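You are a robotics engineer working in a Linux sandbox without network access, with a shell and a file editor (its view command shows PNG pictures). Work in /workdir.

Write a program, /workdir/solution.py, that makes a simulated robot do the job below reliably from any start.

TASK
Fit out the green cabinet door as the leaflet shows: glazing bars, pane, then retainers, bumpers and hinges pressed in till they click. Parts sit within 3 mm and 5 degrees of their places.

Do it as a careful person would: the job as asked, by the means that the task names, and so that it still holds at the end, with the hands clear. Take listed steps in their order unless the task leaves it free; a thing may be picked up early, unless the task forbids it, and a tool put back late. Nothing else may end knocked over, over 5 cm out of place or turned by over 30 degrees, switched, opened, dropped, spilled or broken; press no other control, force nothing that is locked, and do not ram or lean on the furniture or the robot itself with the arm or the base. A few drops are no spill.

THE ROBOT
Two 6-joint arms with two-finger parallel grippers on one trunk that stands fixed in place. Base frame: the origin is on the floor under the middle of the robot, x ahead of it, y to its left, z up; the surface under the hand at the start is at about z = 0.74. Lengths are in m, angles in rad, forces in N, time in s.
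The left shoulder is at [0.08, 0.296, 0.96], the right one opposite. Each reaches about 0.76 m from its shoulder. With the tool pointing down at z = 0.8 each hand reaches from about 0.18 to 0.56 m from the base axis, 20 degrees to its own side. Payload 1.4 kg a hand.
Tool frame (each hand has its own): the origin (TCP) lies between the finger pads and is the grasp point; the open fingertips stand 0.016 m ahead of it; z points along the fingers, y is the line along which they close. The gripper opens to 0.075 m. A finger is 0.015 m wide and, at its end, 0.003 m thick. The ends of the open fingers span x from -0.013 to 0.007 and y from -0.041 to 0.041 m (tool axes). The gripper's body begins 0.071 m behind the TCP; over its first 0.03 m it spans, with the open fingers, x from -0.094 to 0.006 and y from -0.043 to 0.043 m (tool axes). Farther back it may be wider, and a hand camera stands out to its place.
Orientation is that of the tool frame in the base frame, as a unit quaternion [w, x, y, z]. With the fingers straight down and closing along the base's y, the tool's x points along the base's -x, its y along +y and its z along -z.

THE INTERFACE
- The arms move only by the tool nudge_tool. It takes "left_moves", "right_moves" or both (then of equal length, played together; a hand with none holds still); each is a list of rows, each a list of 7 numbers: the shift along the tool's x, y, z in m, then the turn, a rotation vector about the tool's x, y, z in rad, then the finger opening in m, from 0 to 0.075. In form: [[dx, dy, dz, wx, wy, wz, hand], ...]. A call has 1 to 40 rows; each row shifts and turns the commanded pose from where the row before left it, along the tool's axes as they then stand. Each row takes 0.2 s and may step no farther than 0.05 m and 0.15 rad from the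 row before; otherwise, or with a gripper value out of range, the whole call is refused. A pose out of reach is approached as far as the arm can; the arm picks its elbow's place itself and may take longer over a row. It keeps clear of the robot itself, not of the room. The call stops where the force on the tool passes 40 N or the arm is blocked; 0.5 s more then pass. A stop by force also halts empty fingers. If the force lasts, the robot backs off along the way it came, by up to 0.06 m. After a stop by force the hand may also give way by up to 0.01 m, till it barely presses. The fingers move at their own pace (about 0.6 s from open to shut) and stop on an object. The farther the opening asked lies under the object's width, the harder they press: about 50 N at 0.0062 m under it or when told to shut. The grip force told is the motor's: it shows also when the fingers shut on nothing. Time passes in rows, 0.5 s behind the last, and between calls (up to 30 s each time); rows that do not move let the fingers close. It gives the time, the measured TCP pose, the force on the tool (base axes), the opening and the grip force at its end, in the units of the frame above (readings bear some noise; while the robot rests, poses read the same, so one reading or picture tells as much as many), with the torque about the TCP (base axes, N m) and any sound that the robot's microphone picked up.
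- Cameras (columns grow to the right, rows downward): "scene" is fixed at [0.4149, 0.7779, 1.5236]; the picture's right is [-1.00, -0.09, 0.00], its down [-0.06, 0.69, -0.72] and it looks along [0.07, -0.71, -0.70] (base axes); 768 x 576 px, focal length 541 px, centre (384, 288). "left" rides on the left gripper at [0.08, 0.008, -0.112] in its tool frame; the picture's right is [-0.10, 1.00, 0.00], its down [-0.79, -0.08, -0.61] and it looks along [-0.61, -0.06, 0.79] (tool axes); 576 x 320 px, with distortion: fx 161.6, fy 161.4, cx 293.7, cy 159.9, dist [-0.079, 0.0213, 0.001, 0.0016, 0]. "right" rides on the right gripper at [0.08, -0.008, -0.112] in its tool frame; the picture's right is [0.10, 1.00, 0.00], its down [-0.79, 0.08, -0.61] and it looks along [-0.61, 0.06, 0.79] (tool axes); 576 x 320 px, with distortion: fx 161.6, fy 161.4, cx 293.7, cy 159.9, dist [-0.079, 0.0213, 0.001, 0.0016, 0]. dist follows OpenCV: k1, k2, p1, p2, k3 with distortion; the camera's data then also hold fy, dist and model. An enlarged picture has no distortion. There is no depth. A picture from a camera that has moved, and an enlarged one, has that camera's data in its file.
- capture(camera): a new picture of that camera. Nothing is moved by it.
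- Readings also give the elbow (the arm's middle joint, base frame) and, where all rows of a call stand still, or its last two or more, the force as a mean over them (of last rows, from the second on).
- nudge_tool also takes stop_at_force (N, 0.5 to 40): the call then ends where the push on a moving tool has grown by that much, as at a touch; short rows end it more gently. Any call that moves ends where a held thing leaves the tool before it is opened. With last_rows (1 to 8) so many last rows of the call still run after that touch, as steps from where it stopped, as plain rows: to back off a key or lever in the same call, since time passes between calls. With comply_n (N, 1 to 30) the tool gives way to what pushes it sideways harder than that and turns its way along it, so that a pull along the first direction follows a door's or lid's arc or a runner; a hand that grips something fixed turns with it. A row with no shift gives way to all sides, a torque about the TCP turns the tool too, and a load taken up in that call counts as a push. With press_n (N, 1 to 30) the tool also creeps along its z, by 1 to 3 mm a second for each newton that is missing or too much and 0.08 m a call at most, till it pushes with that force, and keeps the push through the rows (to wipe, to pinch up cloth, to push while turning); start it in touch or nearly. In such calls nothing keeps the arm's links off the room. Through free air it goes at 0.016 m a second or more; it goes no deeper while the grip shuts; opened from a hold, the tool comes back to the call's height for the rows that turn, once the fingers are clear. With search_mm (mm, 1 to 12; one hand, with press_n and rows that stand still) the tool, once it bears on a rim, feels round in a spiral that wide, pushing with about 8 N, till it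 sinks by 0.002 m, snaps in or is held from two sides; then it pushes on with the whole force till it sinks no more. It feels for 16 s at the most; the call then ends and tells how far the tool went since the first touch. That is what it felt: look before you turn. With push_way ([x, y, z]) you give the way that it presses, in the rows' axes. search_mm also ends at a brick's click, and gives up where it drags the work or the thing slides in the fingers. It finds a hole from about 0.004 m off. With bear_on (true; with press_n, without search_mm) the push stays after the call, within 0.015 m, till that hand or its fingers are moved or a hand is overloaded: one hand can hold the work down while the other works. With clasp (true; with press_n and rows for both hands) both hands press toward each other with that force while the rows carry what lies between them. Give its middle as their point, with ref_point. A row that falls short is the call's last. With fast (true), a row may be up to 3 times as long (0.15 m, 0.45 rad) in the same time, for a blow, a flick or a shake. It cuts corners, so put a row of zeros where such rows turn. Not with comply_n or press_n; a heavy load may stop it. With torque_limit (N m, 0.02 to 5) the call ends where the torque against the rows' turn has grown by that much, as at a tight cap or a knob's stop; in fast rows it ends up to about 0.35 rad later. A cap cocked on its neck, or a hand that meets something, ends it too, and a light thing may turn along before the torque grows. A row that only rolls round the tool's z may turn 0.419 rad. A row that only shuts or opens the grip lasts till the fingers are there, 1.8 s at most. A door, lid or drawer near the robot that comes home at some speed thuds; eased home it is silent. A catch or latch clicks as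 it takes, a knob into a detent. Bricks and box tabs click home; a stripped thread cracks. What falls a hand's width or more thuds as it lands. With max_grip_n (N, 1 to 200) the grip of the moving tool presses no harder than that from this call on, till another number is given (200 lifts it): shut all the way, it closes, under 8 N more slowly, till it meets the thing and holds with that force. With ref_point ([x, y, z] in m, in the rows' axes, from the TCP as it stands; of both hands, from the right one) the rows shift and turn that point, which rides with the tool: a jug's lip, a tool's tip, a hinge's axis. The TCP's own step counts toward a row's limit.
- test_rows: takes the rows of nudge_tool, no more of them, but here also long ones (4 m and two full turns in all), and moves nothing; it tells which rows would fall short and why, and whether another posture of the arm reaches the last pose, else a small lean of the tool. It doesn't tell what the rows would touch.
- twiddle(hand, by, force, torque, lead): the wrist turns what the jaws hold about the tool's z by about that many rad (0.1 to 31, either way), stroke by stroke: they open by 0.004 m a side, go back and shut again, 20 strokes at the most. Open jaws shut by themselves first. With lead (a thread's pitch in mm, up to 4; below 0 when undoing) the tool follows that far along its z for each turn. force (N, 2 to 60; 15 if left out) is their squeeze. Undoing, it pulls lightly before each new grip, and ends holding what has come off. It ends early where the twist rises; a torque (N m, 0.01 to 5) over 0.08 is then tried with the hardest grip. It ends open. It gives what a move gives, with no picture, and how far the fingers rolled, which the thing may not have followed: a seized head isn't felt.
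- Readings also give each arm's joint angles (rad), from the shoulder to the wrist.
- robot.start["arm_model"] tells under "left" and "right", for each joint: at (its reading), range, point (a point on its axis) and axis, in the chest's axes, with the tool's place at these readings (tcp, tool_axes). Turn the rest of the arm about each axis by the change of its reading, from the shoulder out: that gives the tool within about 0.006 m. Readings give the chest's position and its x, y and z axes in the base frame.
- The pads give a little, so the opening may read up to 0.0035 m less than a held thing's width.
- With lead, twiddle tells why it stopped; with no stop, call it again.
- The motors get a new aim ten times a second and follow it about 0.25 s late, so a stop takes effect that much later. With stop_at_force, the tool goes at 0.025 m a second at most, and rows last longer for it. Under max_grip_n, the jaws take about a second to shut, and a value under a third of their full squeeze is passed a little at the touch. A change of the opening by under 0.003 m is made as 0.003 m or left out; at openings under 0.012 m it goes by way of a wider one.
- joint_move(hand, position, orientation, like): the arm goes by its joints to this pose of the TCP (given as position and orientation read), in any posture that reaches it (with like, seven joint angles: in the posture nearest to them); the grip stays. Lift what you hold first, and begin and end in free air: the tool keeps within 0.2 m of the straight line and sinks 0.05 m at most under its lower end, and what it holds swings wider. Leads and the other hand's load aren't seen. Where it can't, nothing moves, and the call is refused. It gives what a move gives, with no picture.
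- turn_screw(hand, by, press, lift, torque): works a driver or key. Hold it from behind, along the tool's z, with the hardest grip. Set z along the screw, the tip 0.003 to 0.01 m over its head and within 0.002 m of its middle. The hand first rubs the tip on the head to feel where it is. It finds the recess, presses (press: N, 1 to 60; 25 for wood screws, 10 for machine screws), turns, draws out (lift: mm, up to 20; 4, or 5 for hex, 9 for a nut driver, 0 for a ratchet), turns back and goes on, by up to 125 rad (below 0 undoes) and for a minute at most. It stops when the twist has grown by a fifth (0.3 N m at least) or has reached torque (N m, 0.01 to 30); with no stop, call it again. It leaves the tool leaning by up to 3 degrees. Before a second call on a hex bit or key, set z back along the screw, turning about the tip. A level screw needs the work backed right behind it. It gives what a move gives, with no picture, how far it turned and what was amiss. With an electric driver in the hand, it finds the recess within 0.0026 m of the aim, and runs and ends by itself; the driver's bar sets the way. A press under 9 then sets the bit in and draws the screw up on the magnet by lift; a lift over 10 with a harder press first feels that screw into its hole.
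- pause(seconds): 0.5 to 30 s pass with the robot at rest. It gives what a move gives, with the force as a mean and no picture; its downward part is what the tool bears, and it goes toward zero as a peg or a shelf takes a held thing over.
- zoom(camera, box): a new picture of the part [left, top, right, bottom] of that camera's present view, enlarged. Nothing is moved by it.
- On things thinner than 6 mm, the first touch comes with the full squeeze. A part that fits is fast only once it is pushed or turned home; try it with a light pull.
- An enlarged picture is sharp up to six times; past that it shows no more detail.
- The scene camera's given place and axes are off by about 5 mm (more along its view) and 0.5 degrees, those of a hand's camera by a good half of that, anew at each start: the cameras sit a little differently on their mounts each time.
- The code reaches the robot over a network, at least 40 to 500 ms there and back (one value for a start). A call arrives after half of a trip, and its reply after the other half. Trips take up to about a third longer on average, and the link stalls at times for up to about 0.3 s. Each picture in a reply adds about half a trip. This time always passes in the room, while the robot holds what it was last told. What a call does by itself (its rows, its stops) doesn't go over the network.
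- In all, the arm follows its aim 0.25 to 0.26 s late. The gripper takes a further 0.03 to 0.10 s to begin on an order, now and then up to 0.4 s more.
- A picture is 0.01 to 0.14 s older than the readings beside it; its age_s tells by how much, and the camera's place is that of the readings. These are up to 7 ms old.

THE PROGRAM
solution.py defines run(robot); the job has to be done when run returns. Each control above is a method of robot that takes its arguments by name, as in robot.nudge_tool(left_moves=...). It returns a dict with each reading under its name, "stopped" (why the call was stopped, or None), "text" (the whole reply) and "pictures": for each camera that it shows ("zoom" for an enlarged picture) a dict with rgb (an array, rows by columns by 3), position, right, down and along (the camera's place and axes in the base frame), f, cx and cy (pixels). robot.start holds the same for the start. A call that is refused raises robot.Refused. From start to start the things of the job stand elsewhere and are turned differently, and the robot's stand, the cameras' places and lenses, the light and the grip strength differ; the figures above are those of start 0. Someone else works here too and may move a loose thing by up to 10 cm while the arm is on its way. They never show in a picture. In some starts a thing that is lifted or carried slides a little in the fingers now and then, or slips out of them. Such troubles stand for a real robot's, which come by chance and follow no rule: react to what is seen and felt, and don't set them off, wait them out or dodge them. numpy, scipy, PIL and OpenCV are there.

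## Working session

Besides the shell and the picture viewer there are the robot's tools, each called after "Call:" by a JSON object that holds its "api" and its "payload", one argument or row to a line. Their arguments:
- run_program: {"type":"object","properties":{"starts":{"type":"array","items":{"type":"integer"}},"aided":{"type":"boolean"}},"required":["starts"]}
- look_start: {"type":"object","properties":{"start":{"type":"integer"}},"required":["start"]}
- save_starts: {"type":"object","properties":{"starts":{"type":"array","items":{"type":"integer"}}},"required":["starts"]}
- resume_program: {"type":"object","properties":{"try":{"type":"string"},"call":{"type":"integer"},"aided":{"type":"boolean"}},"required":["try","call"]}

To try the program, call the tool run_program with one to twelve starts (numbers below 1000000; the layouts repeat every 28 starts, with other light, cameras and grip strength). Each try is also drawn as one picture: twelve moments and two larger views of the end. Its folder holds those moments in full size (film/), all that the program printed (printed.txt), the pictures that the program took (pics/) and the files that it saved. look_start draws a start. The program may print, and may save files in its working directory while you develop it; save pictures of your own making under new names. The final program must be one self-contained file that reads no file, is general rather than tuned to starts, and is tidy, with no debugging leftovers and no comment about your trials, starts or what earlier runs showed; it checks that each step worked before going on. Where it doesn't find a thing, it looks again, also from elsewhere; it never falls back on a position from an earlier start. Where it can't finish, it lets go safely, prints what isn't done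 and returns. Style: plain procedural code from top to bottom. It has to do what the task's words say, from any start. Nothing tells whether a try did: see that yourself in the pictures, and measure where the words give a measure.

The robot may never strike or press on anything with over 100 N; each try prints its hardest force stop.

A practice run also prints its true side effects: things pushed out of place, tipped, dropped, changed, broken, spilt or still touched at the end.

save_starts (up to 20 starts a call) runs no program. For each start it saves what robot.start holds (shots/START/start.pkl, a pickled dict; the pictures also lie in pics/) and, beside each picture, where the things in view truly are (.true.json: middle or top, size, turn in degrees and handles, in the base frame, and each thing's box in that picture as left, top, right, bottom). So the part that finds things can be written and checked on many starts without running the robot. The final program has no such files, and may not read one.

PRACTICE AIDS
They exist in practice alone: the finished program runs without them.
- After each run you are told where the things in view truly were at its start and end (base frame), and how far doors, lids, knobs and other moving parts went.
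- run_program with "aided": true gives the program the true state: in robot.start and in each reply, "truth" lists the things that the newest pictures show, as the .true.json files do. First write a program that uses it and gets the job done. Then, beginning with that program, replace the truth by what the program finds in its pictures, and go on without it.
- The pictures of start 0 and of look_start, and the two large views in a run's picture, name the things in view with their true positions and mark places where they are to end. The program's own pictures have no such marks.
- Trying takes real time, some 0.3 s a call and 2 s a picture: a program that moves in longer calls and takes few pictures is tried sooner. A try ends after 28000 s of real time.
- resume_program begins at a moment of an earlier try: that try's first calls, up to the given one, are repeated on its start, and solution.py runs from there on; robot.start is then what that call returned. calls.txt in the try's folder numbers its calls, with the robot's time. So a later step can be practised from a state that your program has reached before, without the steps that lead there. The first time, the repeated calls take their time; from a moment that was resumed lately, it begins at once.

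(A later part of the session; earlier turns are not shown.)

```bash
cd /workdir; ls; ls runs src dev; wc -l src/*.py dev/*.py
```

```text
dev
pics
runs
shots
solution.py
src
start0
dev:
build.py
cal.pkl
cal2.pkl
dbg.py
e1.py
e2.py
e3.py
e4.py
e5.py
e6.py
kin.py
lib.py
mont.py
vis.py

runs:
002_start0
003_start0
004_start0
004_start17
004_start18
005_start0
006_start0
007_start0
008_start0
008_start13
008_start14
008_start17
008_start18

src:
a_math.py
b_shapes.py
c_arm.py
d_see.py
e_look.py
   79 src/a_math.py
   75 src/b_shapes.py
  223 src/c_arm.py
  198 src/d_see.py
  147 src/e_look.py
   23 dev/build.py
   37 dev/dbg.py
   34 dev/e1.py
   51 dev/e2.py
   46 dev/e3.py
   35 dev/e4.py
   20 dev/e5.py
   12 dev/e6.py
   57 dev/kin.py
  759 dev/lib.py
   10 dev/mont.py
  201 dev/vis.py
 2007 total
```

```bash
cd /workdir; cat src/a_math.py src/b_shapes.py
```

```text
import cv2
import numpy as np
from scipy.spatial import ConvexHull
from scipy.spatial.transform import Rotation

MM = 1e-3
UP = np.array([0.0, 0.0, 1.0])


# ---------------------------------------------------------------- poses

def rot(vector):
    return cv2.Rodrigues(np.array(vector, float))[0]


def rotvec(R):
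    return Rotation.from_matrix(R).as_rotvec()


def pose(R, p):
    T = np.eye(4)
    T[:3, :3], T[:3, 3] = R, p
    return T


def flat(x, y, z, yaw=0.0):
    return pose(rot([0, 0, yaw]), [x, y, z])


def inv(T):
    return pose(T[:3, :3].T, -T[:3, :3].T @ T[:3, 3])


def apply(T, points):
    return np.asarray(points) @ T[:3, :3].T + T[:3, 3]


def raised(T, height):
    return flat(0, 0, height) @ T


def yaw_of(T):
    return np.arctan2(T[1, 0], T[0, 0])


def lean_of(T):
    return np.arccos(np.clip(T[2, 2], -1, 1))


def moved(T, step):
    """T after a shift and a turn along its own axes."""
    return T @ pose(rot(step[3:]), step[:3])


def between(A, B):
    """The step, along A's axes, that takes A to B."""
    D = inv(A) @ B
    return np.r_[D[:3, 3], rotvec(D[:3, :3])]


def shifted(T, step):
    """T after a shift and a turn along the base's axes."""
    return pose(rot(step[3:]) @ T[:3, :3], T[:3, 3] + step[:3])


def gap(A, B):
    """The step, along the base's axes, that takes A to B."""
    return np.r_[B[:3, 3] - A[:3, 3], rotvec(B[:3, :3] @ A[:3, :3].T)]


def from_axes(axes, position):
    U, _, V = np.linalg.svd(np.array(axes, float).T)
    return pose(U @ V, position)


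class Trouble(Exception):
    """A step did not work."""


# ---------------------------------------------------------------- shapes, in mm

WOOD, GREEN, DARK, HOLE, WHITE, GREY, METAL, BLUE, GLASS, HAND, VAGUE = range(11)
# How each surface looks beside the table top: (coolness of its hue, log brightness).
LOOKS = np.array([[0, 0], [1.25, -0.65], [0.7, -1.5], [0.1, -0.8], [0.8, 0.3], [1.0, -0.35],
                  [0.9, 0.25], [2.4, -0.5], [0.45, 0.05], [0.9, -1.1], [0, 0]])
SIDE_LOOK = {GREEN: DARK, METAL: VAGUE}


def box(x, y, z, look):
    low, high = np.sort(np.array([x, y, z], float) * MM).T
    corners = np.array([[a, b, c] for a in (low[0], high[0]) for b in (low[1], high[1]) for c in (low[2], high[2])])
    lines = [(corners[i], corners[i | k]) for i in range(8) for k in (1, 2, 4) if not i & k]
    planes = np.c_[np.r_[np.eye(3), -np.eye(3)], np.r_[-high, low]]
    return dict(planes=planes, lines=lines, corners=corners, look=look)


def cylinder(x, y, radius, z, look):
    solid = box((x - radius, x + radius), (y - radius, y + radius), z, look)
    return dict(solid, planes=solid['planes'][[2, 5]], lines=[], round=np.array([x, y, radius, *z]) * MM)


def hull(points, look):
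    points = np.array(points, float) * MM
    return dict(planes=np.unique(ConvexHull(points).equations.round(7), axis=0), lines=[], corners=points, look=look)


def gripper_shape(opening):
    shape = [box((-100, 10), (-52, 52), (-200, -62), HAND)]
    for s in (1, -1):
        cuts = [[(x, s * (opening / MM / 2 + y), z) for x in xs for y in ys] for z, xs, ys in
                ((17, (-4, 7.8), (-0.6, 3.5)), (-8, (-20, 8), (-0.6, 8.5)), (-66, (-92, 9), (-0.6, 35)))]
        shape += [hull(cuts[0] + cuts[1], HAND), hull(cuts[1] + cuts[2], HAND)]
    return shape


# The door's frame is the frame of all places: its origin lies on the table under the door's middle,
# x points to the hinge side and y along the door.
TOP, LEDGE, NOTCH = 22, 17, 5
SHORT_BARS = [-41, 41]
RETAINER_HOLES = [(0, -137), (87, 0), (0, 137), (-87, 0)]
BUMPER_HOLES = [(-105, -155), (-105, 155)]
CUPS = [(108, -110), (108, 110)]


def door_shape():
    shape = []
    for s in (1, -1):
        shape += [box((s * 80, s * 130), (-180, 180), (0, TOP), GREEN), box((-130, 130), (s * 130, s * 180), (0, TOP), GREEN),
                  box((s * 72, s * 80), (-130, 130), (0, NOTCH), GREEN), box((-80, 80), (s * 122, s * 130), (0, NOTCH), GREEN)]
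        shape += [box((s * 72, s * 80), y, (0, LEDGE), GREEN) for y in ((-130, -48.6), (-33.4, 33.4), (48.6, 130))]
        shape += [box(x, (s * 122, s * 130), (0, LEDGE), GREEN) for x in ((-80, -7.6), (7.6, 80))]
        shape += [box((s * 90, s * 145), (t * 140, t * 195), (0, 14), VAGUE) for t in (1, -1)]
    face = (TOP, TOP + 0.01)
    shape += [cylinder(x, y, 3.6, face, HOLE) for x, y in RETAINER_HOLES + BUMPER_HOLES]
    for x, y in CUPS:
        shape += [cylinder(x, y, 18, face, HOLE)] + [cylinder(x - 9.5, y + d, 4.5, face, HOLE) for d in (24.5, -24.5)]
    return shape


DOOR = door_shape()
LONG_BAR = [box((-129.5, 129.5), (-7, 7), (0, 6), GREEN)] + [
    box(x, (-7, 7), (0, 12), GREEN) for x in ((-129.5, -48.6), (-33.4, 33.4), (48.6, 129.5))]
SHORT_BAR = [box((-79.5, 79.5), (-7, 7), (6, 12), GREEN)] + [
    box(x, (-7, 7), (0, 12), GREEN) for x in ((-79.5, -7.6), (7.6, 79.5))]
PANE = [box((-129, 129), (-79, 79), (0, 4), GLASS), box((-24, 24), (-30, 30), (4, 4.4), BLUE),
        box((-24, 24), (-1.5, 1.5), (4, 34), BLUE)]
RETAINER = [cylinder(0, 0, 3, (0, 10), WHITE), cylinder(0, 0, 12.5, (10, 13), WHITE),
            cylinder(0, 0, 7, (13, 23.8), WHITE), cylinder(0, 0, 6.2, (13, 25), WHITE)]
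BUMPER = [cylinder(0, 0, 3, (0, 10), GREY), cylinder(0, 0, 8, (10, 20.5), GREY), cylinder(0, 0, 7, (10, 22), GREY)]
HINGE = [cylinder(0, 0, 17.5, (0, 12), VAGUE), box((-19.5, 1.5), (-33, 33), (12, 13.5), METAL),
         cylinder(0, 0, 18.5, (12, 13.5), METAL), box((-5, 8), (-6, 6), (13, 26), VAGUE),
         box((-2, 12), (-8, 8), (24, 79.5), METAL)] + [cylinder(-9.5, y, 4, (2, 12), VAGUE) for y in (24.5, -24.5)]
```

```bash
cd /workdir; cat src/c_arm.py
```

```text
# ---------------------------------------------------------------- the arms

JOINTS = [0, 1, 3, 4, 5, 6]
DEAD_BAND = np.array([4.5, 16, 11, 10, 9, 7]) * 1e-3    # rad that an aim leads its joint before friction gives
BACKLASH = np.array([3.3, 0, 0, 0, 1.3, 1.3]) * 1e-3    # rad, each way
STIFFNESS = np.array([80.0, 80, 80, 10, 10, 10])        # N m a rad
OPEN = 0.075
TABLE = 0.74
FINGERTIP = np.array([6, 0, 15.5]) * MM                 # the fingers' lowest corner when the tool leans
# What the readings get wrong: the base's pose, joint offsets, joint scales, sag and the tool's place.
ERROR_SPREAD = np.r_[0.05, 0.05, 0.008, 0.003, 0.003, 0.15, np.full(6, 0.05), np.full(6, 0.008),
                     0.01, 0.015, 0.01, 0.005, np.full(3, 0.002)]


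def make_hand(robot, name):
    model = robot.start['arm_model'][name]
    chest = np.array(robot.start['chest position'])
    axes = np.array(model['axis'])[JOINTS]
    home = from_axes(model['tool_axes'], model['tcp'] + chest)
    at = np.array(model['at'])[JOINTS]
    lens = robot.start['pictures'][name]
    hand = dict(robot=robot, name=name, side=1 if name == 'left' else -1, at=at, home=home, lens=lens,
                limits=np.array(model['range'])[JOINTS], points=np.array(model['point'])[JOINTS] + chest,
                axes=axes / np.linalg.norm(axes, axis=1)[:, None],
                mount=inv(home) @ from_axes([lens['right'], lens['down'], lens['along']], lens['position']),
                aim=at, aim_pose=home, q=at, slack=np.zeros(6), grip=OPEN, clicks=0, gain=np.ones(3),
                base=flat(0, 0, -TABLE), errors=np.zeros(len(ERROR_SPREAD)), sightings=[], fix=np.zeros(6),
                held=None)
    take_reading(hand, robot.start)
    return hand


def chain(hand, q):
    """The tool's pose in the base frame, and a point on each joint's axis with that axis."""
    T, points, axes = np.eye(4), [], []
    for point, axis, angle in zip(hand['points'], hand['axes'], q - hand['at']):
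        points.append(apply(T, point))
        axes.append(T[:3, :3] @ axis)
        R = rot(axis * angle)
        T = T @ pose(R, point - R @ point)
    return T @ hand['home'], np.array(points), np.array(axes)


def jacobian(hand, q, point=(0, 0, 0), frame=np.eye(4)):
    T, points, axes = chain(hand, q)
    return np.vstack([frame[:3, :3] @ np.cross(axes, apply(T, point) - points).T, frame[:3, :3] @ axes.T])


def true_angles(hand, q, errors):
    T, points, axes = chain(hand, q)
    lever = np.cross(apply(T, [-0.044, 0, -0.12]) - points, -UP)
    load = (lever * axes).sum(1)[1:5] / [0.3, 0.3, 0.12, 0.12]
    return q + errors[6:12] + errors[12:18] * (q - hand['at']) + np.r_[0, errors[18:22] * load, 0]


def modelled(hand, q, errors):
    """Where the tool is in the door's frame when its links stand at the read angles q."""
    base = moved(hand['base'], errors[:6])
    return base @ chain(hand, true_angles(hand, q, errors))[0] @ flat(*errors[22:])


def tool_at(hand, q):
    return shifted(modelled(hand, q, hand['errors']), hand['fix'])


def links(hand):
    return hand['q'] + hand['slack']


def tool(hand):
    return tool_at(hand, links(hand))


def camera(hand):
    return tool(hand) @ hand['mount']


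def true_jacobian(hand, q, point=(0, 0, 0)):
    return jacobian(hand, true_angles(hand, q, hand['errors']), point, moved(hand['base'], hand['errors'][:6]))


def calibrate(hand):
    """Fit the arm's errors to all poses in which its camera has seen the door."""
    weight = 1 / np.array([0.001, 0.001, 0.001, 0.004, 0.004, 0.004])

    def misses(errors):
        seen = [gap(modelled(hand, q, errors), T) * weight for q, T in hand['sightings']]
        return np.concatenate(seen + [errors / ERROR_SPREAD])

    for _ in range(2):
        errors = hand['errors']
        miss = misses(errors)
        J = np.array([misses(errors + step) - miss for step in np.eye(len(errors)) * 1e-5]).T / 1e-5
        hand['errors'] = errors - np.linalg.lstsq(J, miss, rcond=None)[0]


def solve(hand, goal, q=None):
    """The read angles that put the tool at the goal, or None if the arm cannot get there."""
    q = (hand['q'] if q is None else q).copy()
    low, high = hand['limits'][:, 0] + 0.04, hand['limits'][:, 1] - 0.01
    low[2] = 0.42
    for _ in range(40):
        miss = gap(tool_at(hand, q), goal)
        if np.abs(miss).max() < 2e-5:
            return q
        J = true_jacobian(hand, q)
        step = np.linalg.solve(J.T @ J + 1e-5 * np.eye(6), J.T @ miss)
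        q = np.clip(q + step * min(1, 0.4 / np.abs(step).max()), low, high)
    return None


def leaning(point, yaw, tilt):
    """The tool with its fingertips at a point, facing along yaw and leaning back from upright by tilt."""
    R = rot([0, 0, yaw]) @ rot([0, -tilt, 0]) @ np.diag([-1.0, 1, -1])
    return pose(R, point - R @ FINGERTIP)


def from_base(hand, x, y, z, yaw, tilt):
    """A tool pose given in the robot's base frame, with y and yaw (degrees) to the hand's own side."""
    base = moved(hand['base'], hand['errors'][:6])
    return base @ leaning(np.array([x, hand['side'] * y, z]), hand['side'] * np.radians(yaw), np.radians(tilt))


def outward(hand, point):
    """The yaw of the line from the arm's foot to a point."""
    foot = apply(moved(hand['base'], hand['errors'][:6]), hand['points'][0])
    return np.arctan2(point[1] - foot[1], point[0] - foot[0])


def take_reading(hand, reply):
    """Merge the read angles and the finer read position into one set of joint angles."""
    name = hand['name']
    q = np.array(reply[name + '_joint angles'])[JOINTS]
    read = pose(Rotation.from_quat(np.roll(reply[name + '_orientation'], -1)).as_matrix(), reply[name + '_position'])
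    weight = np.array([6, 6, 6, 0.8, 0.8, 0.8])
    J = jacobian(hand, q) * weight[:, None]
    q = q + np.linalg.solve(J.T @ J + np.eye(6), J.T @ (gap(chain(hand, q)[0], read) * weight))
    hand['slack'] = np.clip(hand['slack'] - (q - hand['q']), -BACKLASH, BACKLASH)
    hand['clicks'] += 'click' in reply['text']
    hand.update(q=q, width=reply[name + '_grip_width'], force=np.array(reply[name + '_wrist_force']))
    note_reply(hand, reply)  #D


def play(hand, aims, **options):
    """Send the motors through these joint aims. False if the robot stopped or fell short on the way."""
    rows = []
    for aim in aims:
        start = hand['aim_pose']
        way = gap(start, chain(hand, aim)[0])
        count = int(max(np.linalg.norm(way[:3]) / 0.045, np.linalg.norm(way[3:]) / 0.14)) + 1
        for k in range(1, count + 1):
            following = shifted(start, way * k / count)
            rows.append([*between(hand['aim_pose'], following).tolist(), float(hand['grip'])])
            hand['aim_pose'] = following
        hand['aim'] = aim
    for first in range(0, len(rows), 40):
        reply = hand['robot'].nudge_tool(**{hand['name'] + '_moves': rows[first:first + 40]}, **options)
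        take_reading(hand, reply)
        if reply['stopped'] or 'out of reach' in reply['text']:
            hand.update(aim=hand['q'], aim_pose=chain(hand, hand['q'])[0], adrift=True)
            return False
    return True


def follow(hand, path):
    """Run through joint angles, leading each joint by its friction."""
    aims, lead, previous = [], hand['aim'] - hand['q'], links(hand)
    for q in path:
        way = np.tanh((q - previous) / 0.0006)
        lead = np.where(np.abs(way) > 0.5, way * (0.85 * DEAD_BAND + BACKLASH), np.clip(lead, -0.6 * DEAD_BAND, 0.6 * DEAD_BAND))
        aims.append(q + lead)
        previous = q
    return play(hand, aims)


def eased(count):
    return (1 - np.cos(np.pi * np.arange(1, count + 1) / count)) / 2


def travel(hand, goal):
    """Go to a far pose by the joints."""
    hand['fix'] = np.zeros(6)
    start, end = links(hand), solve(hand, goal)
    if end is None:
        raise Trouble('a pose is out of reach')
    count = int(max(np.abs(end - start).max() / 0.075, np.linalg.norm(gap(tool(hand), goal)[:3]) / 0.025)) + 2
    return follow(hand, [start + (end - start) * k for k in eased(count)])


def glide(hand, goal, step=0.012):
    """Go to a near pose in a straight line."""
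    start, path = tool(hand), [links(hand)]
    way = gap(start, goal)
    for k in eased(int(max(np.linalg.norm(way[:3]) / step, np.linalg.norm(way[3:]) / 0.06)) + 2):
        path.append(solve(hand, shifted(start, way * k), path[-1]))
        if path[-1] is None:
            raise Trouble('a pose is out of reach')
    return follow(hand, path[1:])


def settle(hand, goal, tolerance, tries=5):
    """Bring the tool to rest at the goal, moving only the joints that friction has left short."""
    q = solve(hand, goal)
    if q is None:
        raise Trouble('a pose is out of reach')
    J = true_jacobian(hand, q, FINGERTIP) * np.array([1, 1, 0.7, 0.06, 0.06, 0.06])[:, None]
    for _ in range(tries):
        miss = q - links(hand)
        if np.linalg.norm(J @ miss) < tolerance:
            break
        way = np.sign(miss)
        lead = hand['aim'] - hand['q']
        push = way * np.clip(lead * way, 0.65 * DEAD_BAND, 2.5 * DEAD_BAND) + 0.8 * miss + way * BACKLASH + hand['slack']
        short = np.abs(miss) * np.linalg.norm(J, axis=0) > 0.5 * tolerance
        play(hand, [hand['q'] + np.where(short, push, 0.7 * lead)])
    log('  settled', _, gap(tool(hand), goal) * 1e3)  #D


def set_grip(hand, opening, **options):
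    hand['grip'] = opening
    play(hand, [hand['aim']], **options)
```

```bash
cd /workdir; cat src/d_see.py
```

```text
# ---------------------------------------------------------------- matching shapes to pictures

WOOD_RGB = np.array([175.0, 130.0, 78.0])


def project(picture, points):
    return points[..., :2] / np.maximum(points[..., 2:], 1e-3) * picture['f'] + picture['centre']


def rays(picture, pixels):
    return np.c_[(pixels - picture['centre']) / picture['f'], np.ones(len(pixels))]


def appearance(rgb):
    level = np.log(rgb + 6)
    return np.stack([1 - (level[..., 0] - level[..., 2]) / 0.77, level[..., 1] - np.log(136)], -1)


def entry(solid, eye, directions):
    """How far along each ray it enters the convex solid."""
    planes = solid['planes']
    rate = planes[:, :3] @ directions.T
    rate[rate == 0] = 1e-12
    t = -(planes[:, :3] @ eye + planes[:, 3])[:, None] / rate
    near, far = np.where(rate < 0, t, 0).max(0), np.where(rate > 0, t, np.inf).min(0)
    if 'round' in solid:
        off = eye[:2] - solid['round'][:2]
        a, b = directions[:, 0] ** 2 + directions[:, 1] ** 2 + 1e-12, directions[:, :2] @ off
        root = np.sqrt(np.maximum(b * b - a * (off @ off - solid['round'][2] ** 2), 0))
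        near, far = np.maximum(near, (-b - root) / a), np.minimum(far, (-b + root) / a)
    return np.where((near < far) & (near > 0), near, np.inf)


def cast(bodies, directions):
    """Depth and look of what each ray meets. A body is a shape and its pose before the camera."""
    depth, look = np.full(len(directions), np.inf), np.full(len(directions), WOOD)
    glass = depth.copy()
    for shape, T in bodies:
        eye, local = inv(T)[:3, 3], directions @ T[:3, :3]
        for solid in shape:
            t = entry(solid, eye, local)
            if solid['look'] == GLASS:
                glass = np.minimum(glass, t)
                continue
            hit = np.flatnonzero(t < depth)
            on_top = eye[2] + t[hit] * local[hit, 2] > solid['corners'][-1, 2] - 2e-5
            look[hit] = np.where(on_top, solid['look'], SIDE_LOOK.get(solid['look'], solid['look']))
            depth[hit] = t[hit]
    look[(glass < depth) & (look == WOOD)] = GLASS
    return depth, look


def outline(shape, eye):
    """Points along all edges of a shape, and the edges' directions there."""
    points, tangents = [], []
    for solid in shape:
        lines = list(solid['lines'])
        if 'round' in solid:
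            x, y, r, low, high = solid['round']
            a = np.linspace(0, 2 * np.pi, int(2 * np.pi * r / (0.5 * MM)), endpoint=False)
            for z in (low, high):
                points.append(np.c_[x + r * np.cos(a), y + r * np.sin(a), np.full(len(a), z)])
                tangents.append(np.c_[-np.sin(a), np.cos(a), 0 * a])
            toward = np.arctan2(eye[1] - y, eye[0] - x)
            aside = np.arccos(min(1, r / np.hypot(eye[0] - x, eye[1] - y)))
            for b in (toward - aside, toward + aside):
                lines.append([np.array([x + r * np.cos(b), y + r * np.sin(b), z]) for z in (low, high)])
        for p, q in lines:
            count = int(np.linalg.norm(q - p) / (0.7 * MM)) + 1
            points.append(p + np.outer((np.arange(count) + 0.5) / count, q - p))
            tangents.append(np.tile((q - p) / np.linalg.norm(q - p), (count, 1)))
    return np.vstack(points), np.vstack(tangents)


def visible_edges(picture, shape, T, others):
    """The edge points that show in the picture: point, pixel, normal and the looks on both sides."""
    points, tangents = outline(shape, inv(T)[:3, 3])
    seen = apply(T, points)
    pixels = project(picture, seen)
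    size = np.array(picture['rgb'].shape[1::-1])
    keep = (seen[:, 2] > 0.02) & (pixels > 6).all(1) & (pixels < size - 7).all(1)
    points, seen, pixels = points[keep], seen[keep], pixels[keep]
    along = project(picture, seen + 1e-5 * tangents[keep] @ T[:3, :3].T) - pixels
    along /= np.linalg.norm(along, axis=1)[:, None] + 1e-12
    bodies = [(shape, T)] + others
    cells = np.c_[pixels // 4, seen[:, 2] // 0.003, np.arctan2(along[:, 1], along[:, 0]) % np.pi // 0.5]
    keep = np.unique(cells @ [1, 1e3, 1e6, 1e9], return_index=True)[1]
    keep = keep[cast(bodies, rays(picture, pixels[keep]))[0] > seen[keep, 2] - 0.7 * MM]
    points, pixels, normals = points[keep], pixels[keep], along[keep, ::-1] * [1, -1]
    look = cast(bodies, rays(picture, np.vstack([pixels + k * normals for k in (-2.5, -0.15, 0.15, 2.5)])))[1].reshape(4, -1)
    keep = (look[0] == look[1]) & (look[2] == look[3]) & (look[1] != look[2]) & (look < HAND).all(0)
    return points[keep], pixels[keep], normals[keep], look[1, keep], look[2, keep]


def find_edges(picture, pixels, normals, inner, outer, reach):
    """How far along its normal each edge really lies, and whether it was found at all."""
    s = np.arange(-reach - 3, reach + 3.01, 0.5)
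    profile = 0
    for k in (-1.2, 0, 1.2):
        at = ((pixels + k * normals[:, ::-1] * [1, -1])[:, None] + s[:, None] * normals[:, None]).astype(np.float32)
        profile = profile + cv2.remap(picture['rgb'], at[..., 0], at[..., 1], cv2.INTER_CUBIC, borderMode=cv2.BORDER_REPLICATE) / 3
    profile = np.maximum(profile, 0)
    looks = appearance(profile)
    before, after = looks[:, :-10], looks[:, 10:]
    wanted = (LOOKS[outer] - LOOKS[inner])[:, None]
    step = ((after - before) * wanted).sum(2) / (wanted ** 2).sum(2)
    unlike = ((after - LOOKS[outer][:, None]) ** 2 + (before - LOOKS[inner][:, None]) ** 2).sum(2)
    change = profile[:, 8:] - profile[:, :-8]
    slope = ((profile[:, 6:-2] + profile[:, 5:-3] - profile[:, 3:-5] - profile[:, 2:-6]) * change).sum(2)
    slope /= np.linalg.norm(change, axis=2) + 1
    middle = slope[:, 1:-1]
    peak = (middle >= slope[:, :-2]) & (middle > slope[:, 2:]) & (middle > 10) & (step > 0.35)
    score = peak * np.minimum(step, 1) * np.sqrt(np.abs(middle)) / (1 + unlike) / (1 + 0.5 * (s[5:-5] / reach) ** 2)
    i, j = np.arange(len(pixels)), score.argmax(1) + 1
    a, b, c = slope[i, j - 1], slope[i, j], slope[i, j + 1]
    return s[j + 4] + 0.25 * (c - a) / np.maximum(2 * b - a - c, 1e-6), score.max(1) > 0


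def match(pictures, shape, guess, spread, others, reaches, riders=(), start=None):
    """Fit a shape's pose before the camera to its edges in pictures taken from one place.

    spread is the guess's uncertainty along the shape's axes, others are bodies that stay put and riders
    bodies that move with it. Gives the pose, its information matrix and the share of edges that agree.
    """
    T = guess if start is None else start
    prior = np.diag(1 / np.square(spread)) if np.ndim(spread) == 1 else np.linalg.inv(spread)
    for reach in reaches:
        found, expected = [np.zeros((0, 7))], 0
        for picture in pictures:
            around = list(others) + [(rider, T @ place) for rider, place in riders]
            points, pixels, normals, inner, outer = visible_edges(picture, shape, T, around)
            if len(points):
                offset, ok = find_edges(picture, pixels, normals, inner, outer, reach)
                edges = pixels + offset[:, None] * normals
                picture['dbg'][id(shape)] = (pixels, edges, ok)  #D
                found.append(np.c_[points, rays(picture, edges)[:, :2], normals * picture['f']][ok])
                expected += len(points)
        points, edges, normals = np.split(np.vstack(found), [3, 5], axis=1)
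        if len(points) < 6:
            return dict(pose=T, info=prior, share=0.0, count=0)
        for scale in np.geomspace(reach, max(reach / 6, 0.6), 8):
            seen = apply(T, points)
            miss = ((edges - seen[:, :2] / seen[:, 2:]) * normals).sum(1)
            pull = np.c_[normals, -(normals * seen[:, :2]).sum(1) / seen[:, 2]] / seen[:, 2:] @ T[:3, :3]
            J = np.c_[pull, np.cross(points, pull)]
            weight = 1 / (1 + (miss / scale) ** 2) ** 2 / max(scale, 1.5) ** 2
            info = J.T @ (J * weight[:, None]) + prior
            T = moved(T, np.linalg.solve(info, J.T @ (weight * miss) + prior @ between(T, guess)))
    count = int((np.abs(miss) < 1.5).sum())
    return dict(pose=T, info=info, share=count / expected, count=count)


def surface_map(picture, kind):
    """1 where a pixel has the colour of that kind of surface."""
    rgb = cv2.GaussianBlur(picture['rgb'], (0, 0), 0.7)
    cool, bright = np.moveaxis(appearance(rgb), -1, 0)
    green = np.log((rgb[..., 1] + 6) / (rgb[..., 0] + 6))
    masks = {GREEN: (cool > 0.6) & (cool < 2) & (bright < -0.4) & (green > 0.1),
             BLUE: (cool > 1.9) & (rgb[..., 2] > 1.2 * rgb[..., 1]),
             WHITE: (cool > 0.55) & (cool < 1.3) & (bright > 0.05),
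             GREY: (cool > 0.7) & (cool < 1.6) & (bright > -0.9) & (bright < 0.2) & (green < 0.14),
             METAL: (cool > 0.5) & (cool < 1.4) & (bright > -0.5)}
    return masks[kind].astype(np.float32)


def candidates(picture, camera, shape, kind, level, yaws, hidden, cell, count):
    """Likely poses of a shape that stands on the table, from a top view of its colour at one level."""
    half = int(0.5 / cell)
    ground = (np.mgrid[-half:half + 1, -half:half + 1].T * cell).reshape(-1, 2)
    ahead = camera[:2, 2] / np.linalg.norm(camera[:2, 2])
    ground = ground + camera[:2, 3] + 0.2 * ahead
    pixels = project(picture, apply(inv(camera), np.c_[ground, np.full(len(ground), level)]))
    pixels = pixels.reshape(2 * half + 1, -1, 2).astype(np.float32)
    evidence = 2 * surface_map(picture, kind) - 1
    height, width = evidence.shape
    coarse = np.mgrid[1:width:4, 1:height:4].T
    covered = np.isfinite(cast(hidden, rays(picture, coarse.reshape(-1, 2)))[0]).reshape(coarse.shape[:2])
    evidence[cv2.resize(covered.astype(np.uint8), (width, height), interpolation=cv2.INTER_NEAREST) > 0] = 0
    top_view = cv2.remap(evidence, pixels[..., 0], pixels[..., 1], cv2.INTER_LINEAR)
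    solids = [s for s in shape if s['look'] == kind and s['corners'][-1, 2] > 0.005 * (kind != BLUE)]
    radius = int(max(np.linalg.norm(s['corners'][:, :2], axis=1).max() for s in solids) / cell) + 7
    grid = (np.mgrid[-radius:radius + 1, -radius:radius + 1].T * cell).reshape(-1, 2)
    best, best_yaw = np.full(top_view.shape, -1.0), np.zeros(top_view.shape)
    for yaw in yaws:
        local = np.c_[grid @ rot([0, 0, yaw])[:2, :2], np.full(len(grid), -1e3)]
        inside = np.isfinite(cast([(solids, flat(0, 0, -1e3))], local)[0]).reshape(2 * radius + 1, -1)
        distance = cv2.distanceTransform((~inside).astype(np.uint8), cv2.DIST_L2, 3)
        rim = (distance > 2) & (distance < 6)
        score = cv2.filter2D(top_view, -1, (inside / inside.sum() - rim / rim.sum()).astype(np.float32) / 2)
        best_yaw[score > best], best = yaw, np.maximum(best, score)
    found = []
    while len(found) < count and best.max() > 0.3:
        row, column = np.unravel_index(best.argmax(), best.shape)
        found.append((flat(*ground[row * (2 * half + 1) + column], 0, best_yaw[row, column]), best.max()))
        cv2.circle(best, (int(column), int(row)), 12, -1, -1)
    return found
```

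```bash
cd /workdir; cat src/e_look.py dev/dbg.py dev/build.py dev/e6.py dev/mont.py
```

```text
# ---------------------------------------------------------------- looking

def snap(hand, window):
    """An enlarged picture of a window of the hand's camera, balanced on the table's colour."""
    shot = hand['robot'].zoom(camera=hand['name'], box=[float(k) for k in window])['pictures']['zoom']
    sample = shot['rgb'][::4, ::4].reshape(-1, 3) + 1.0
    wood = sample[(sample[:, 0] > 1.5 * sample[:, 2]) & (sample[:, 0] > sample[:, 1]) & (sample[:, 0] > 70)]
    if len(wood) > 0.15 * len(sample):
        hand['gain'] = WOOD_RGB / np.median(wood, axis=0)
    picture = dict(rgb=(shot['rgb'] * hand['gain']).astype(np.float32), f=shot['f'],
                   centre=np.array([shot['cx'], shot['cy']]) - 0.5)
    note_picture(hand, picture, shot)  #D
    return picture


def whole_view(hand):
    height, width = hand['lens']['rgb'].shape[:2]
    return snap(hand, [0, 0, width, height])


def close_up(hand, points, margin):
    """A picture of just these points of the door's frame, with a margin in pixels."""
    lens = hand['lens']
    size = np.array(lens['rgb'].shape[1::-1])
    seen = apply(inv(camera(hand)), np.atleast_2d(points))
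    seen[:, 2] = np.maximum(seen[:, 2], np.maximum(0.02, np.linalg.norm(seen[:, :2], axis=1) / 2.2))
    K = np.array([[lens['f'], 0, lens['cx']], [0, lens['fy'], lens['cy']], [0, 0, 1]])
    pixels = cv2.projectPoints(seen, np.zeros(3), np.zeros(3), K, np.array(lens['dist'], float))[0][:, 0]
    low, high = np.clip(pixels.min(0) - margin, 0, size), np.clip(pixels.max(0) + margin, 0, size)
    half = size / 2 * np.clip(((high - low) / size).max(), 1 / 6, 1)
    middle = np.clip((low + high) / 2, half, size - half)
    return snap(hand, np.clip(np.r_[middle - half, middle + half], 0, np.r_[size, size]))


def own_bodies(hand):
    """The gripper and what it holds, as its camera sees them."""
    T = inv(hand['mount'])
    held = hand['held']
    return [(gripper_shape(hand['width']), T)] + ([(held['kind']['shape'], T @ held['pose'])] if held else [])


def sight_door(hand, fitted, pictures, spread=(0.004, 0.015), reaches=(10, 5, 3, 2), learn=False):
    """Correct the hand's idea of its pose by the door in these pictures."""
    view = camera(hand)
    lever = np.eye(6)
    lever[:3, 3:] = np.cross(view[:3, 3], np.eye(3)).T
    covariance = lever @ np.diag(np.repeat(spread, 3) ** 2) @ lever.T
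    fit = match(pictures, DOOR, inv(view), covariance, own_bodies(hand), reaches, riders=fitted)
    seen = inv(fit['pose']) @ inv(hand['mount'])
    log('  door', round(fit['share'], 2), fit['count'], gap(tool(hand), seen) * 1e3)  #D
    if fit['share'] < 0.45 or fit['count'] < 80:
        return False
    if learn:
        hand['sightings'].append((links(hand), seen))
        calibrate(hand)
    hand['fix'] = gap(modelled(hand, links(hand), hand['errors']), seen)
    return True


def fingertip_pixels(pictures):
    """The two fingertips, which stay dark in all pictures while the room behind them changes."""
    first = pictures[0]
    brightest = 0
    for picture in pictures:
        shift = np.c_[np.eye(2), first['centre'] - picture['centre']]
        brightest = np.maximum(brightest, cv2.warpAffine(picture['rgb'][..., 0], shift, first['rgb'].shape[1::-1],
                                                         borderMode=cv2.BORDER_REPLICATE))
    brightest = cv2.GaussianBlur(brightest, (0, 0), 0.8)
    dark = brightest < (np.percentile(brightest, 4) + np.median(brightest)) / 2
    labels = cv2.connectedComponents(cv2.morphologyEx(dark.astype(np.uint8), cv2.MORPH_OPEN, np.ones((3, 3))))[1]
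    touching = np.bincount(labels[-3], minlength=3)
    tips = []
    for label in np.argsort(-touching[1:])[:2] + 1:
        rows, columns = np.nonzero(labels == label)
        if touching[label] < 20:
            return None
        tips.append([columns[rows < rows.min() + 4].mean(), rows.min() - 0.5])
    return np.array(sorted(tips))


def place_camera(hand, pictures):
    """Find the camera's true place on the gripper from where it sees the open fingertips."""
    tips = fingertip_pixels(pictures)
    if tips is None:
        return False
    directions = rays(pictures[0], tips) @ hand['mount'][:3, :3].T
    across = [np.eye(3) - np.outer(d, d) / (d @ d) for d in directions]
    ends = [FINGERTIP + [0, s * (hand['width'] / 2 + 1.3 * MM), 0] for s in (-1, 1)]
    place = np.linalg.solve(sum(across), sum(A @ end for A, end in zip(across, ends)))
    log('mount', tips.ravel(), (place - hand['mount'][:3, 3]) @ hand['mount'][:3, :3] * 1e3, [round(float(np.linalg.norm(A @ (end - place))) * 1e3, 2) for A, end in zip(across, ends)])  #D
    if np.linalg.norm(place - hand['mount'][:3, 3]) > 0.04 or np.linalg.norm(across[0] @ (ends[0] - place)) > 0.001:
        return False
    change = flat(*(hand['mount'][:3, 3] - place))
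    hand['mount'] = pose(hand['mount'][:3, :3], place)
    hand['sightings'] = [(q, T @ change) for q, T in hand['sightings']]
    return True


def find_door(hand):
    """Look for the door from above and make its frame the hand's frame."""
    for view in ((0.40, 0.06, 1.0, -30, 12), (0.36, 0.10, 0.96, -20, 20), (0.42, 0.2, 1.0, -50, 20), (0.40, 0.3, 1.0, 0, 15)):
        travel(hand, from_base(hand, *view))
        picture, eye, fits = whole_view(hand), camera(hand), []
        for place, _ in candidates(picture, eye, DOOR, GREEN, TOP * MM, np.radians(range(0, 180, 12)), own_bodies(hand), 0.005, 2):
            for turn in (0, np.pi):
                guess = inv(eye) @ place @ flat(0, 0, 0, turn)
                fits.append(match([picture], DOOR, guess, [0.04] * 3 + [0.12] * 3, own_bodies(hand), (20, 12, 8, 5, 3, 2)))
        log('door fits', [(round(f['share'], 2), f['count']) for f in fits])  #D
        fit = max(fits, key=lambda f: f['count'], default=None)
        if fit and fit['share'] > 0.6 and fit['count'] > 200:
            door = eye @ fit['pose']
            hand['base'] = inv(flat(door[0, 3], door[1, 3], 0, yaw_of(door))) @ hand['base']
            hand['sightings'].append((links(hand), inv(fit['pose']) @ inv(hand['mount'])))
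            calibrate(hand)
            return
    raise Trouble('the door was not found')


def get_bearings(hand):
    """Find the door, then learn the arm's errors and its camera's place from several views of it."""
    find_door(hand)
    views = ((0.40, 0.08, 0.88, -25, 12), (0.47, 0.06, 0.88, -75, 30), (0.43, 0.03, 0.86, 0, 33),
             (0.50, 0.02, 0.88, -35, 47), (0.40, 0.14, 0.92, -50, 35))
    fingers, placed = [], False
    for k, view in enumerate(views + views):
        if k >= len(views) and placed and len(hand['sightings']) >= 4:
            break
        travel(hand, from_base(hand, *view))
        pictures = [whole_view(hand)]
        if sight_door(hand, [], pictures, (0.015, 0.05), (16, 10, 6, 3)):
            pictures.append(close_up(hand, [[x, y, 0.02] for x in (-0.02, 0.13) for y in (-0.12, 0.12)], 0))
            sight_door(hand, [], pictures, reaches=(4, 3, 2), learn=True)
        if not placed:
            x, y = hand['lens']['cx'], hand['lens']['cy']
            fingers.append(snap(hand, [x - 90, y - 62, x + 90, y + 38]))
            placed = len(fingers) >= 4 and place_camera(hand, fingers)
    if not placed or len(hand['sightings']) < 4:
        raise Trouble('the %s hand could not get its bearings' % hand['name'])
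    calibrate(hand)
    log('errors', hand['errors'] * 1e3, 'door in base', inv(moved(hand['base'], hand['errors'][:6]))[:3, 3] * 1e3)  #D
    for q, T in hand['sightings']: log('  res', gap(modelled(hand, q, hand['errors']), T) * 1e3)  #D


def park(hand):
    travel(hand, from_base(hand, 0.32, 0.42, 0.98, 25, 10))


import pickle, time, os
np.set_printoptions(precision=1, suppress=True, linewidth=220)
LOGF = open('log.txt' if os.path.exists('.link') else os.devnull, 'a')
DBG = dict(calls=0, pics=[], clock=0, n=0)
def log(*a):
    print(f"{DBG['calls']}/{DBG['clock']:.0f}s", ' '.join(' '.join(str(k).split(' ')).replace('  ', ' ').replace('  ', ' ').replace('[ ', '[') for k in a), file=LOGF, flush=True)
def note_reply(hand, reply):
    hand['reply'] = reply
    if 'truth' in reply: DBG['truth'] = reply['truth']
    if 'arm_model' in reply: return
    DBG['calls'] += 1; DBG['clock'] = reply['clock']
    extra = [l for l in reply['text'].split('\n') if not l.startswith(('left_', 'right_', 'chest', 'clock', 'left joints', 'right joints'))]
    if extra or reply['stopped']: log('  !!', reply['stopped'], extra)
def note_picture(hand, picture, shot):
    DBG['calls'] += 1
    picture['dbg'] = {}; picture['n'] = DBG['calls']
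    os.makedirs('my', exist_ok=True)
    pickle.dump(dict(raw=cv2.imencode('.png', shot['rgb'])[1], f=picture['f'], centre=picture['centre'], hand=dump_hand(hand)), open(f"my/{DBG['calls']:04d}.pkl", 'wb'))
    DBG['pics'].append(picture); flush_pics(8)
def dump_hand(hand):
    d = {k: v for k, v in hand.items() if k not in ('robot', 'reply')}
    d['lens'] = dict(d['lens'], rgb=np.broadcast_to(np.uint8(0), d['lens']['rgb'].shape[:2] + (0,)))
    return d
def draw(picture, k=1.5):
    im = cv2.resize(np.clip(picture['rgb'], 0, 255).astype(np.uint8)[..., ::-1], None, fx=k, fy=k, interpolation=cv2.INTER_CUBIC)
    for d in picture['dbg'].values():
        for u, v, ok in zip(*d):
            cv2.circle(im, tuple(np.round(((u + .5) * k - .5) * 8).astype(int)), 7, (0, 255, 0) if ok and np.linalg.norm(u - v) < 1.5 else (0, 0, 255), -1, cv2.LINE_AA, 3)
    return im
def flush_pics(keep=0):
    while len(DBG['pics']) > keep:
        p = DBG['pics'].pop(0); cv2.imwrite(f"my/{p['n']:04d}.jpg", draw(p), [cv2.IMWRITE_JPEG_QUALITY, 88])
def load_pic(path):
    d = pickle.load(open(path, 'rb'))
    return dict(rgb=(cv2.imdecode(d['raw'], 1) * d['hand']['gain']).astype(np.float32), f=d['f'], centre=d['centre'], dbg={}), d['hand']


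import sys, glob, re
mode = sys.argv[1]
files = sorted(glob.glob('/workdir/src/*.py'))
parts = [open(f).read() for f in files]
if mode == 'final':
    text = ''.join(l for l in ''.join(parts).splitlines(True) if not l.rstrip().endswith('#D'))
    open('/workdir/solution.py', 'w').write(text.rstrip() + '\n')
else:
    text = parts[0] + open('/workdir/dev/dbg.py').read() + ''.join(parts[1:])
    open('/workdir/dev/lib.py', 'w').write(text)
    if mode != 'lib':
        text += ''.join(open(f).read() for f in sys.argv[2:])
        text += '''
_run = run
def run(robot):
    try:
        _run(robot)
    finally:
        flush_pics()
'''
        open('/workdir/solution.py', 'w').write(text)
compile(text, 'solution.py', 'exec')
print(len(text.splitlines()), 'lines')
def run(robot):
    left, right = make_hand(robot, 'left'), make_hand(robot, 'right')
    park(left)
    get_bearings(right)
    for v in ((0.46, 0.36, 0.99, 10, 15),):
        travel(right, from_base(right, *v)); log('survey'); snap(right, [144, 0, 432, 160])
    park(right)
    get_bearings(left)
    left['grip'] = 0.0
    for v in ((0.38, 0.3, 0.97, 0, 8), (0.48, 0.3, 0.97, 0, 18)):
        travel(left, from_base(left, *v)); log('survey'); snap(left, [144, 0, 432, 160])
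    pickle.dump((dump_hand(left), dump_hand(right), DBG['calls']), open('state.pkl', 'wb'))
import sys,cv2,numpy as np
def mont(ims,cols=3,out='/tmp/m.png',w=576,h=320):
    ims=[cv2.resize(i,(w,h),interpolation=cv2.INTER_AREA) for i in ims]
    while len(ims)%cols: ims.append(np.zeros_like(ims[0]))
    cv2.imwrite(out,np.vstack([np.hstack(ims[i:i+cols]) for i in range(0,len(ims),cols)]))
if __name__=='__main__':
    ims=[]
    for f in sys.argv[2:]:
        i=cv2.imread(f); cv2.putText(i,f.split('/')[-1],(4,14),0,.45,(0,255,255),1); ims.append(i)
    mont(ims,int(sys.argv[1]),w=ims[0].shape[1] if ims[0].shape[1]<600 else 576,h=int(ims[0].shape[0]*min(576,ims[0].shape[1])/ims[0].shape[1]))
```

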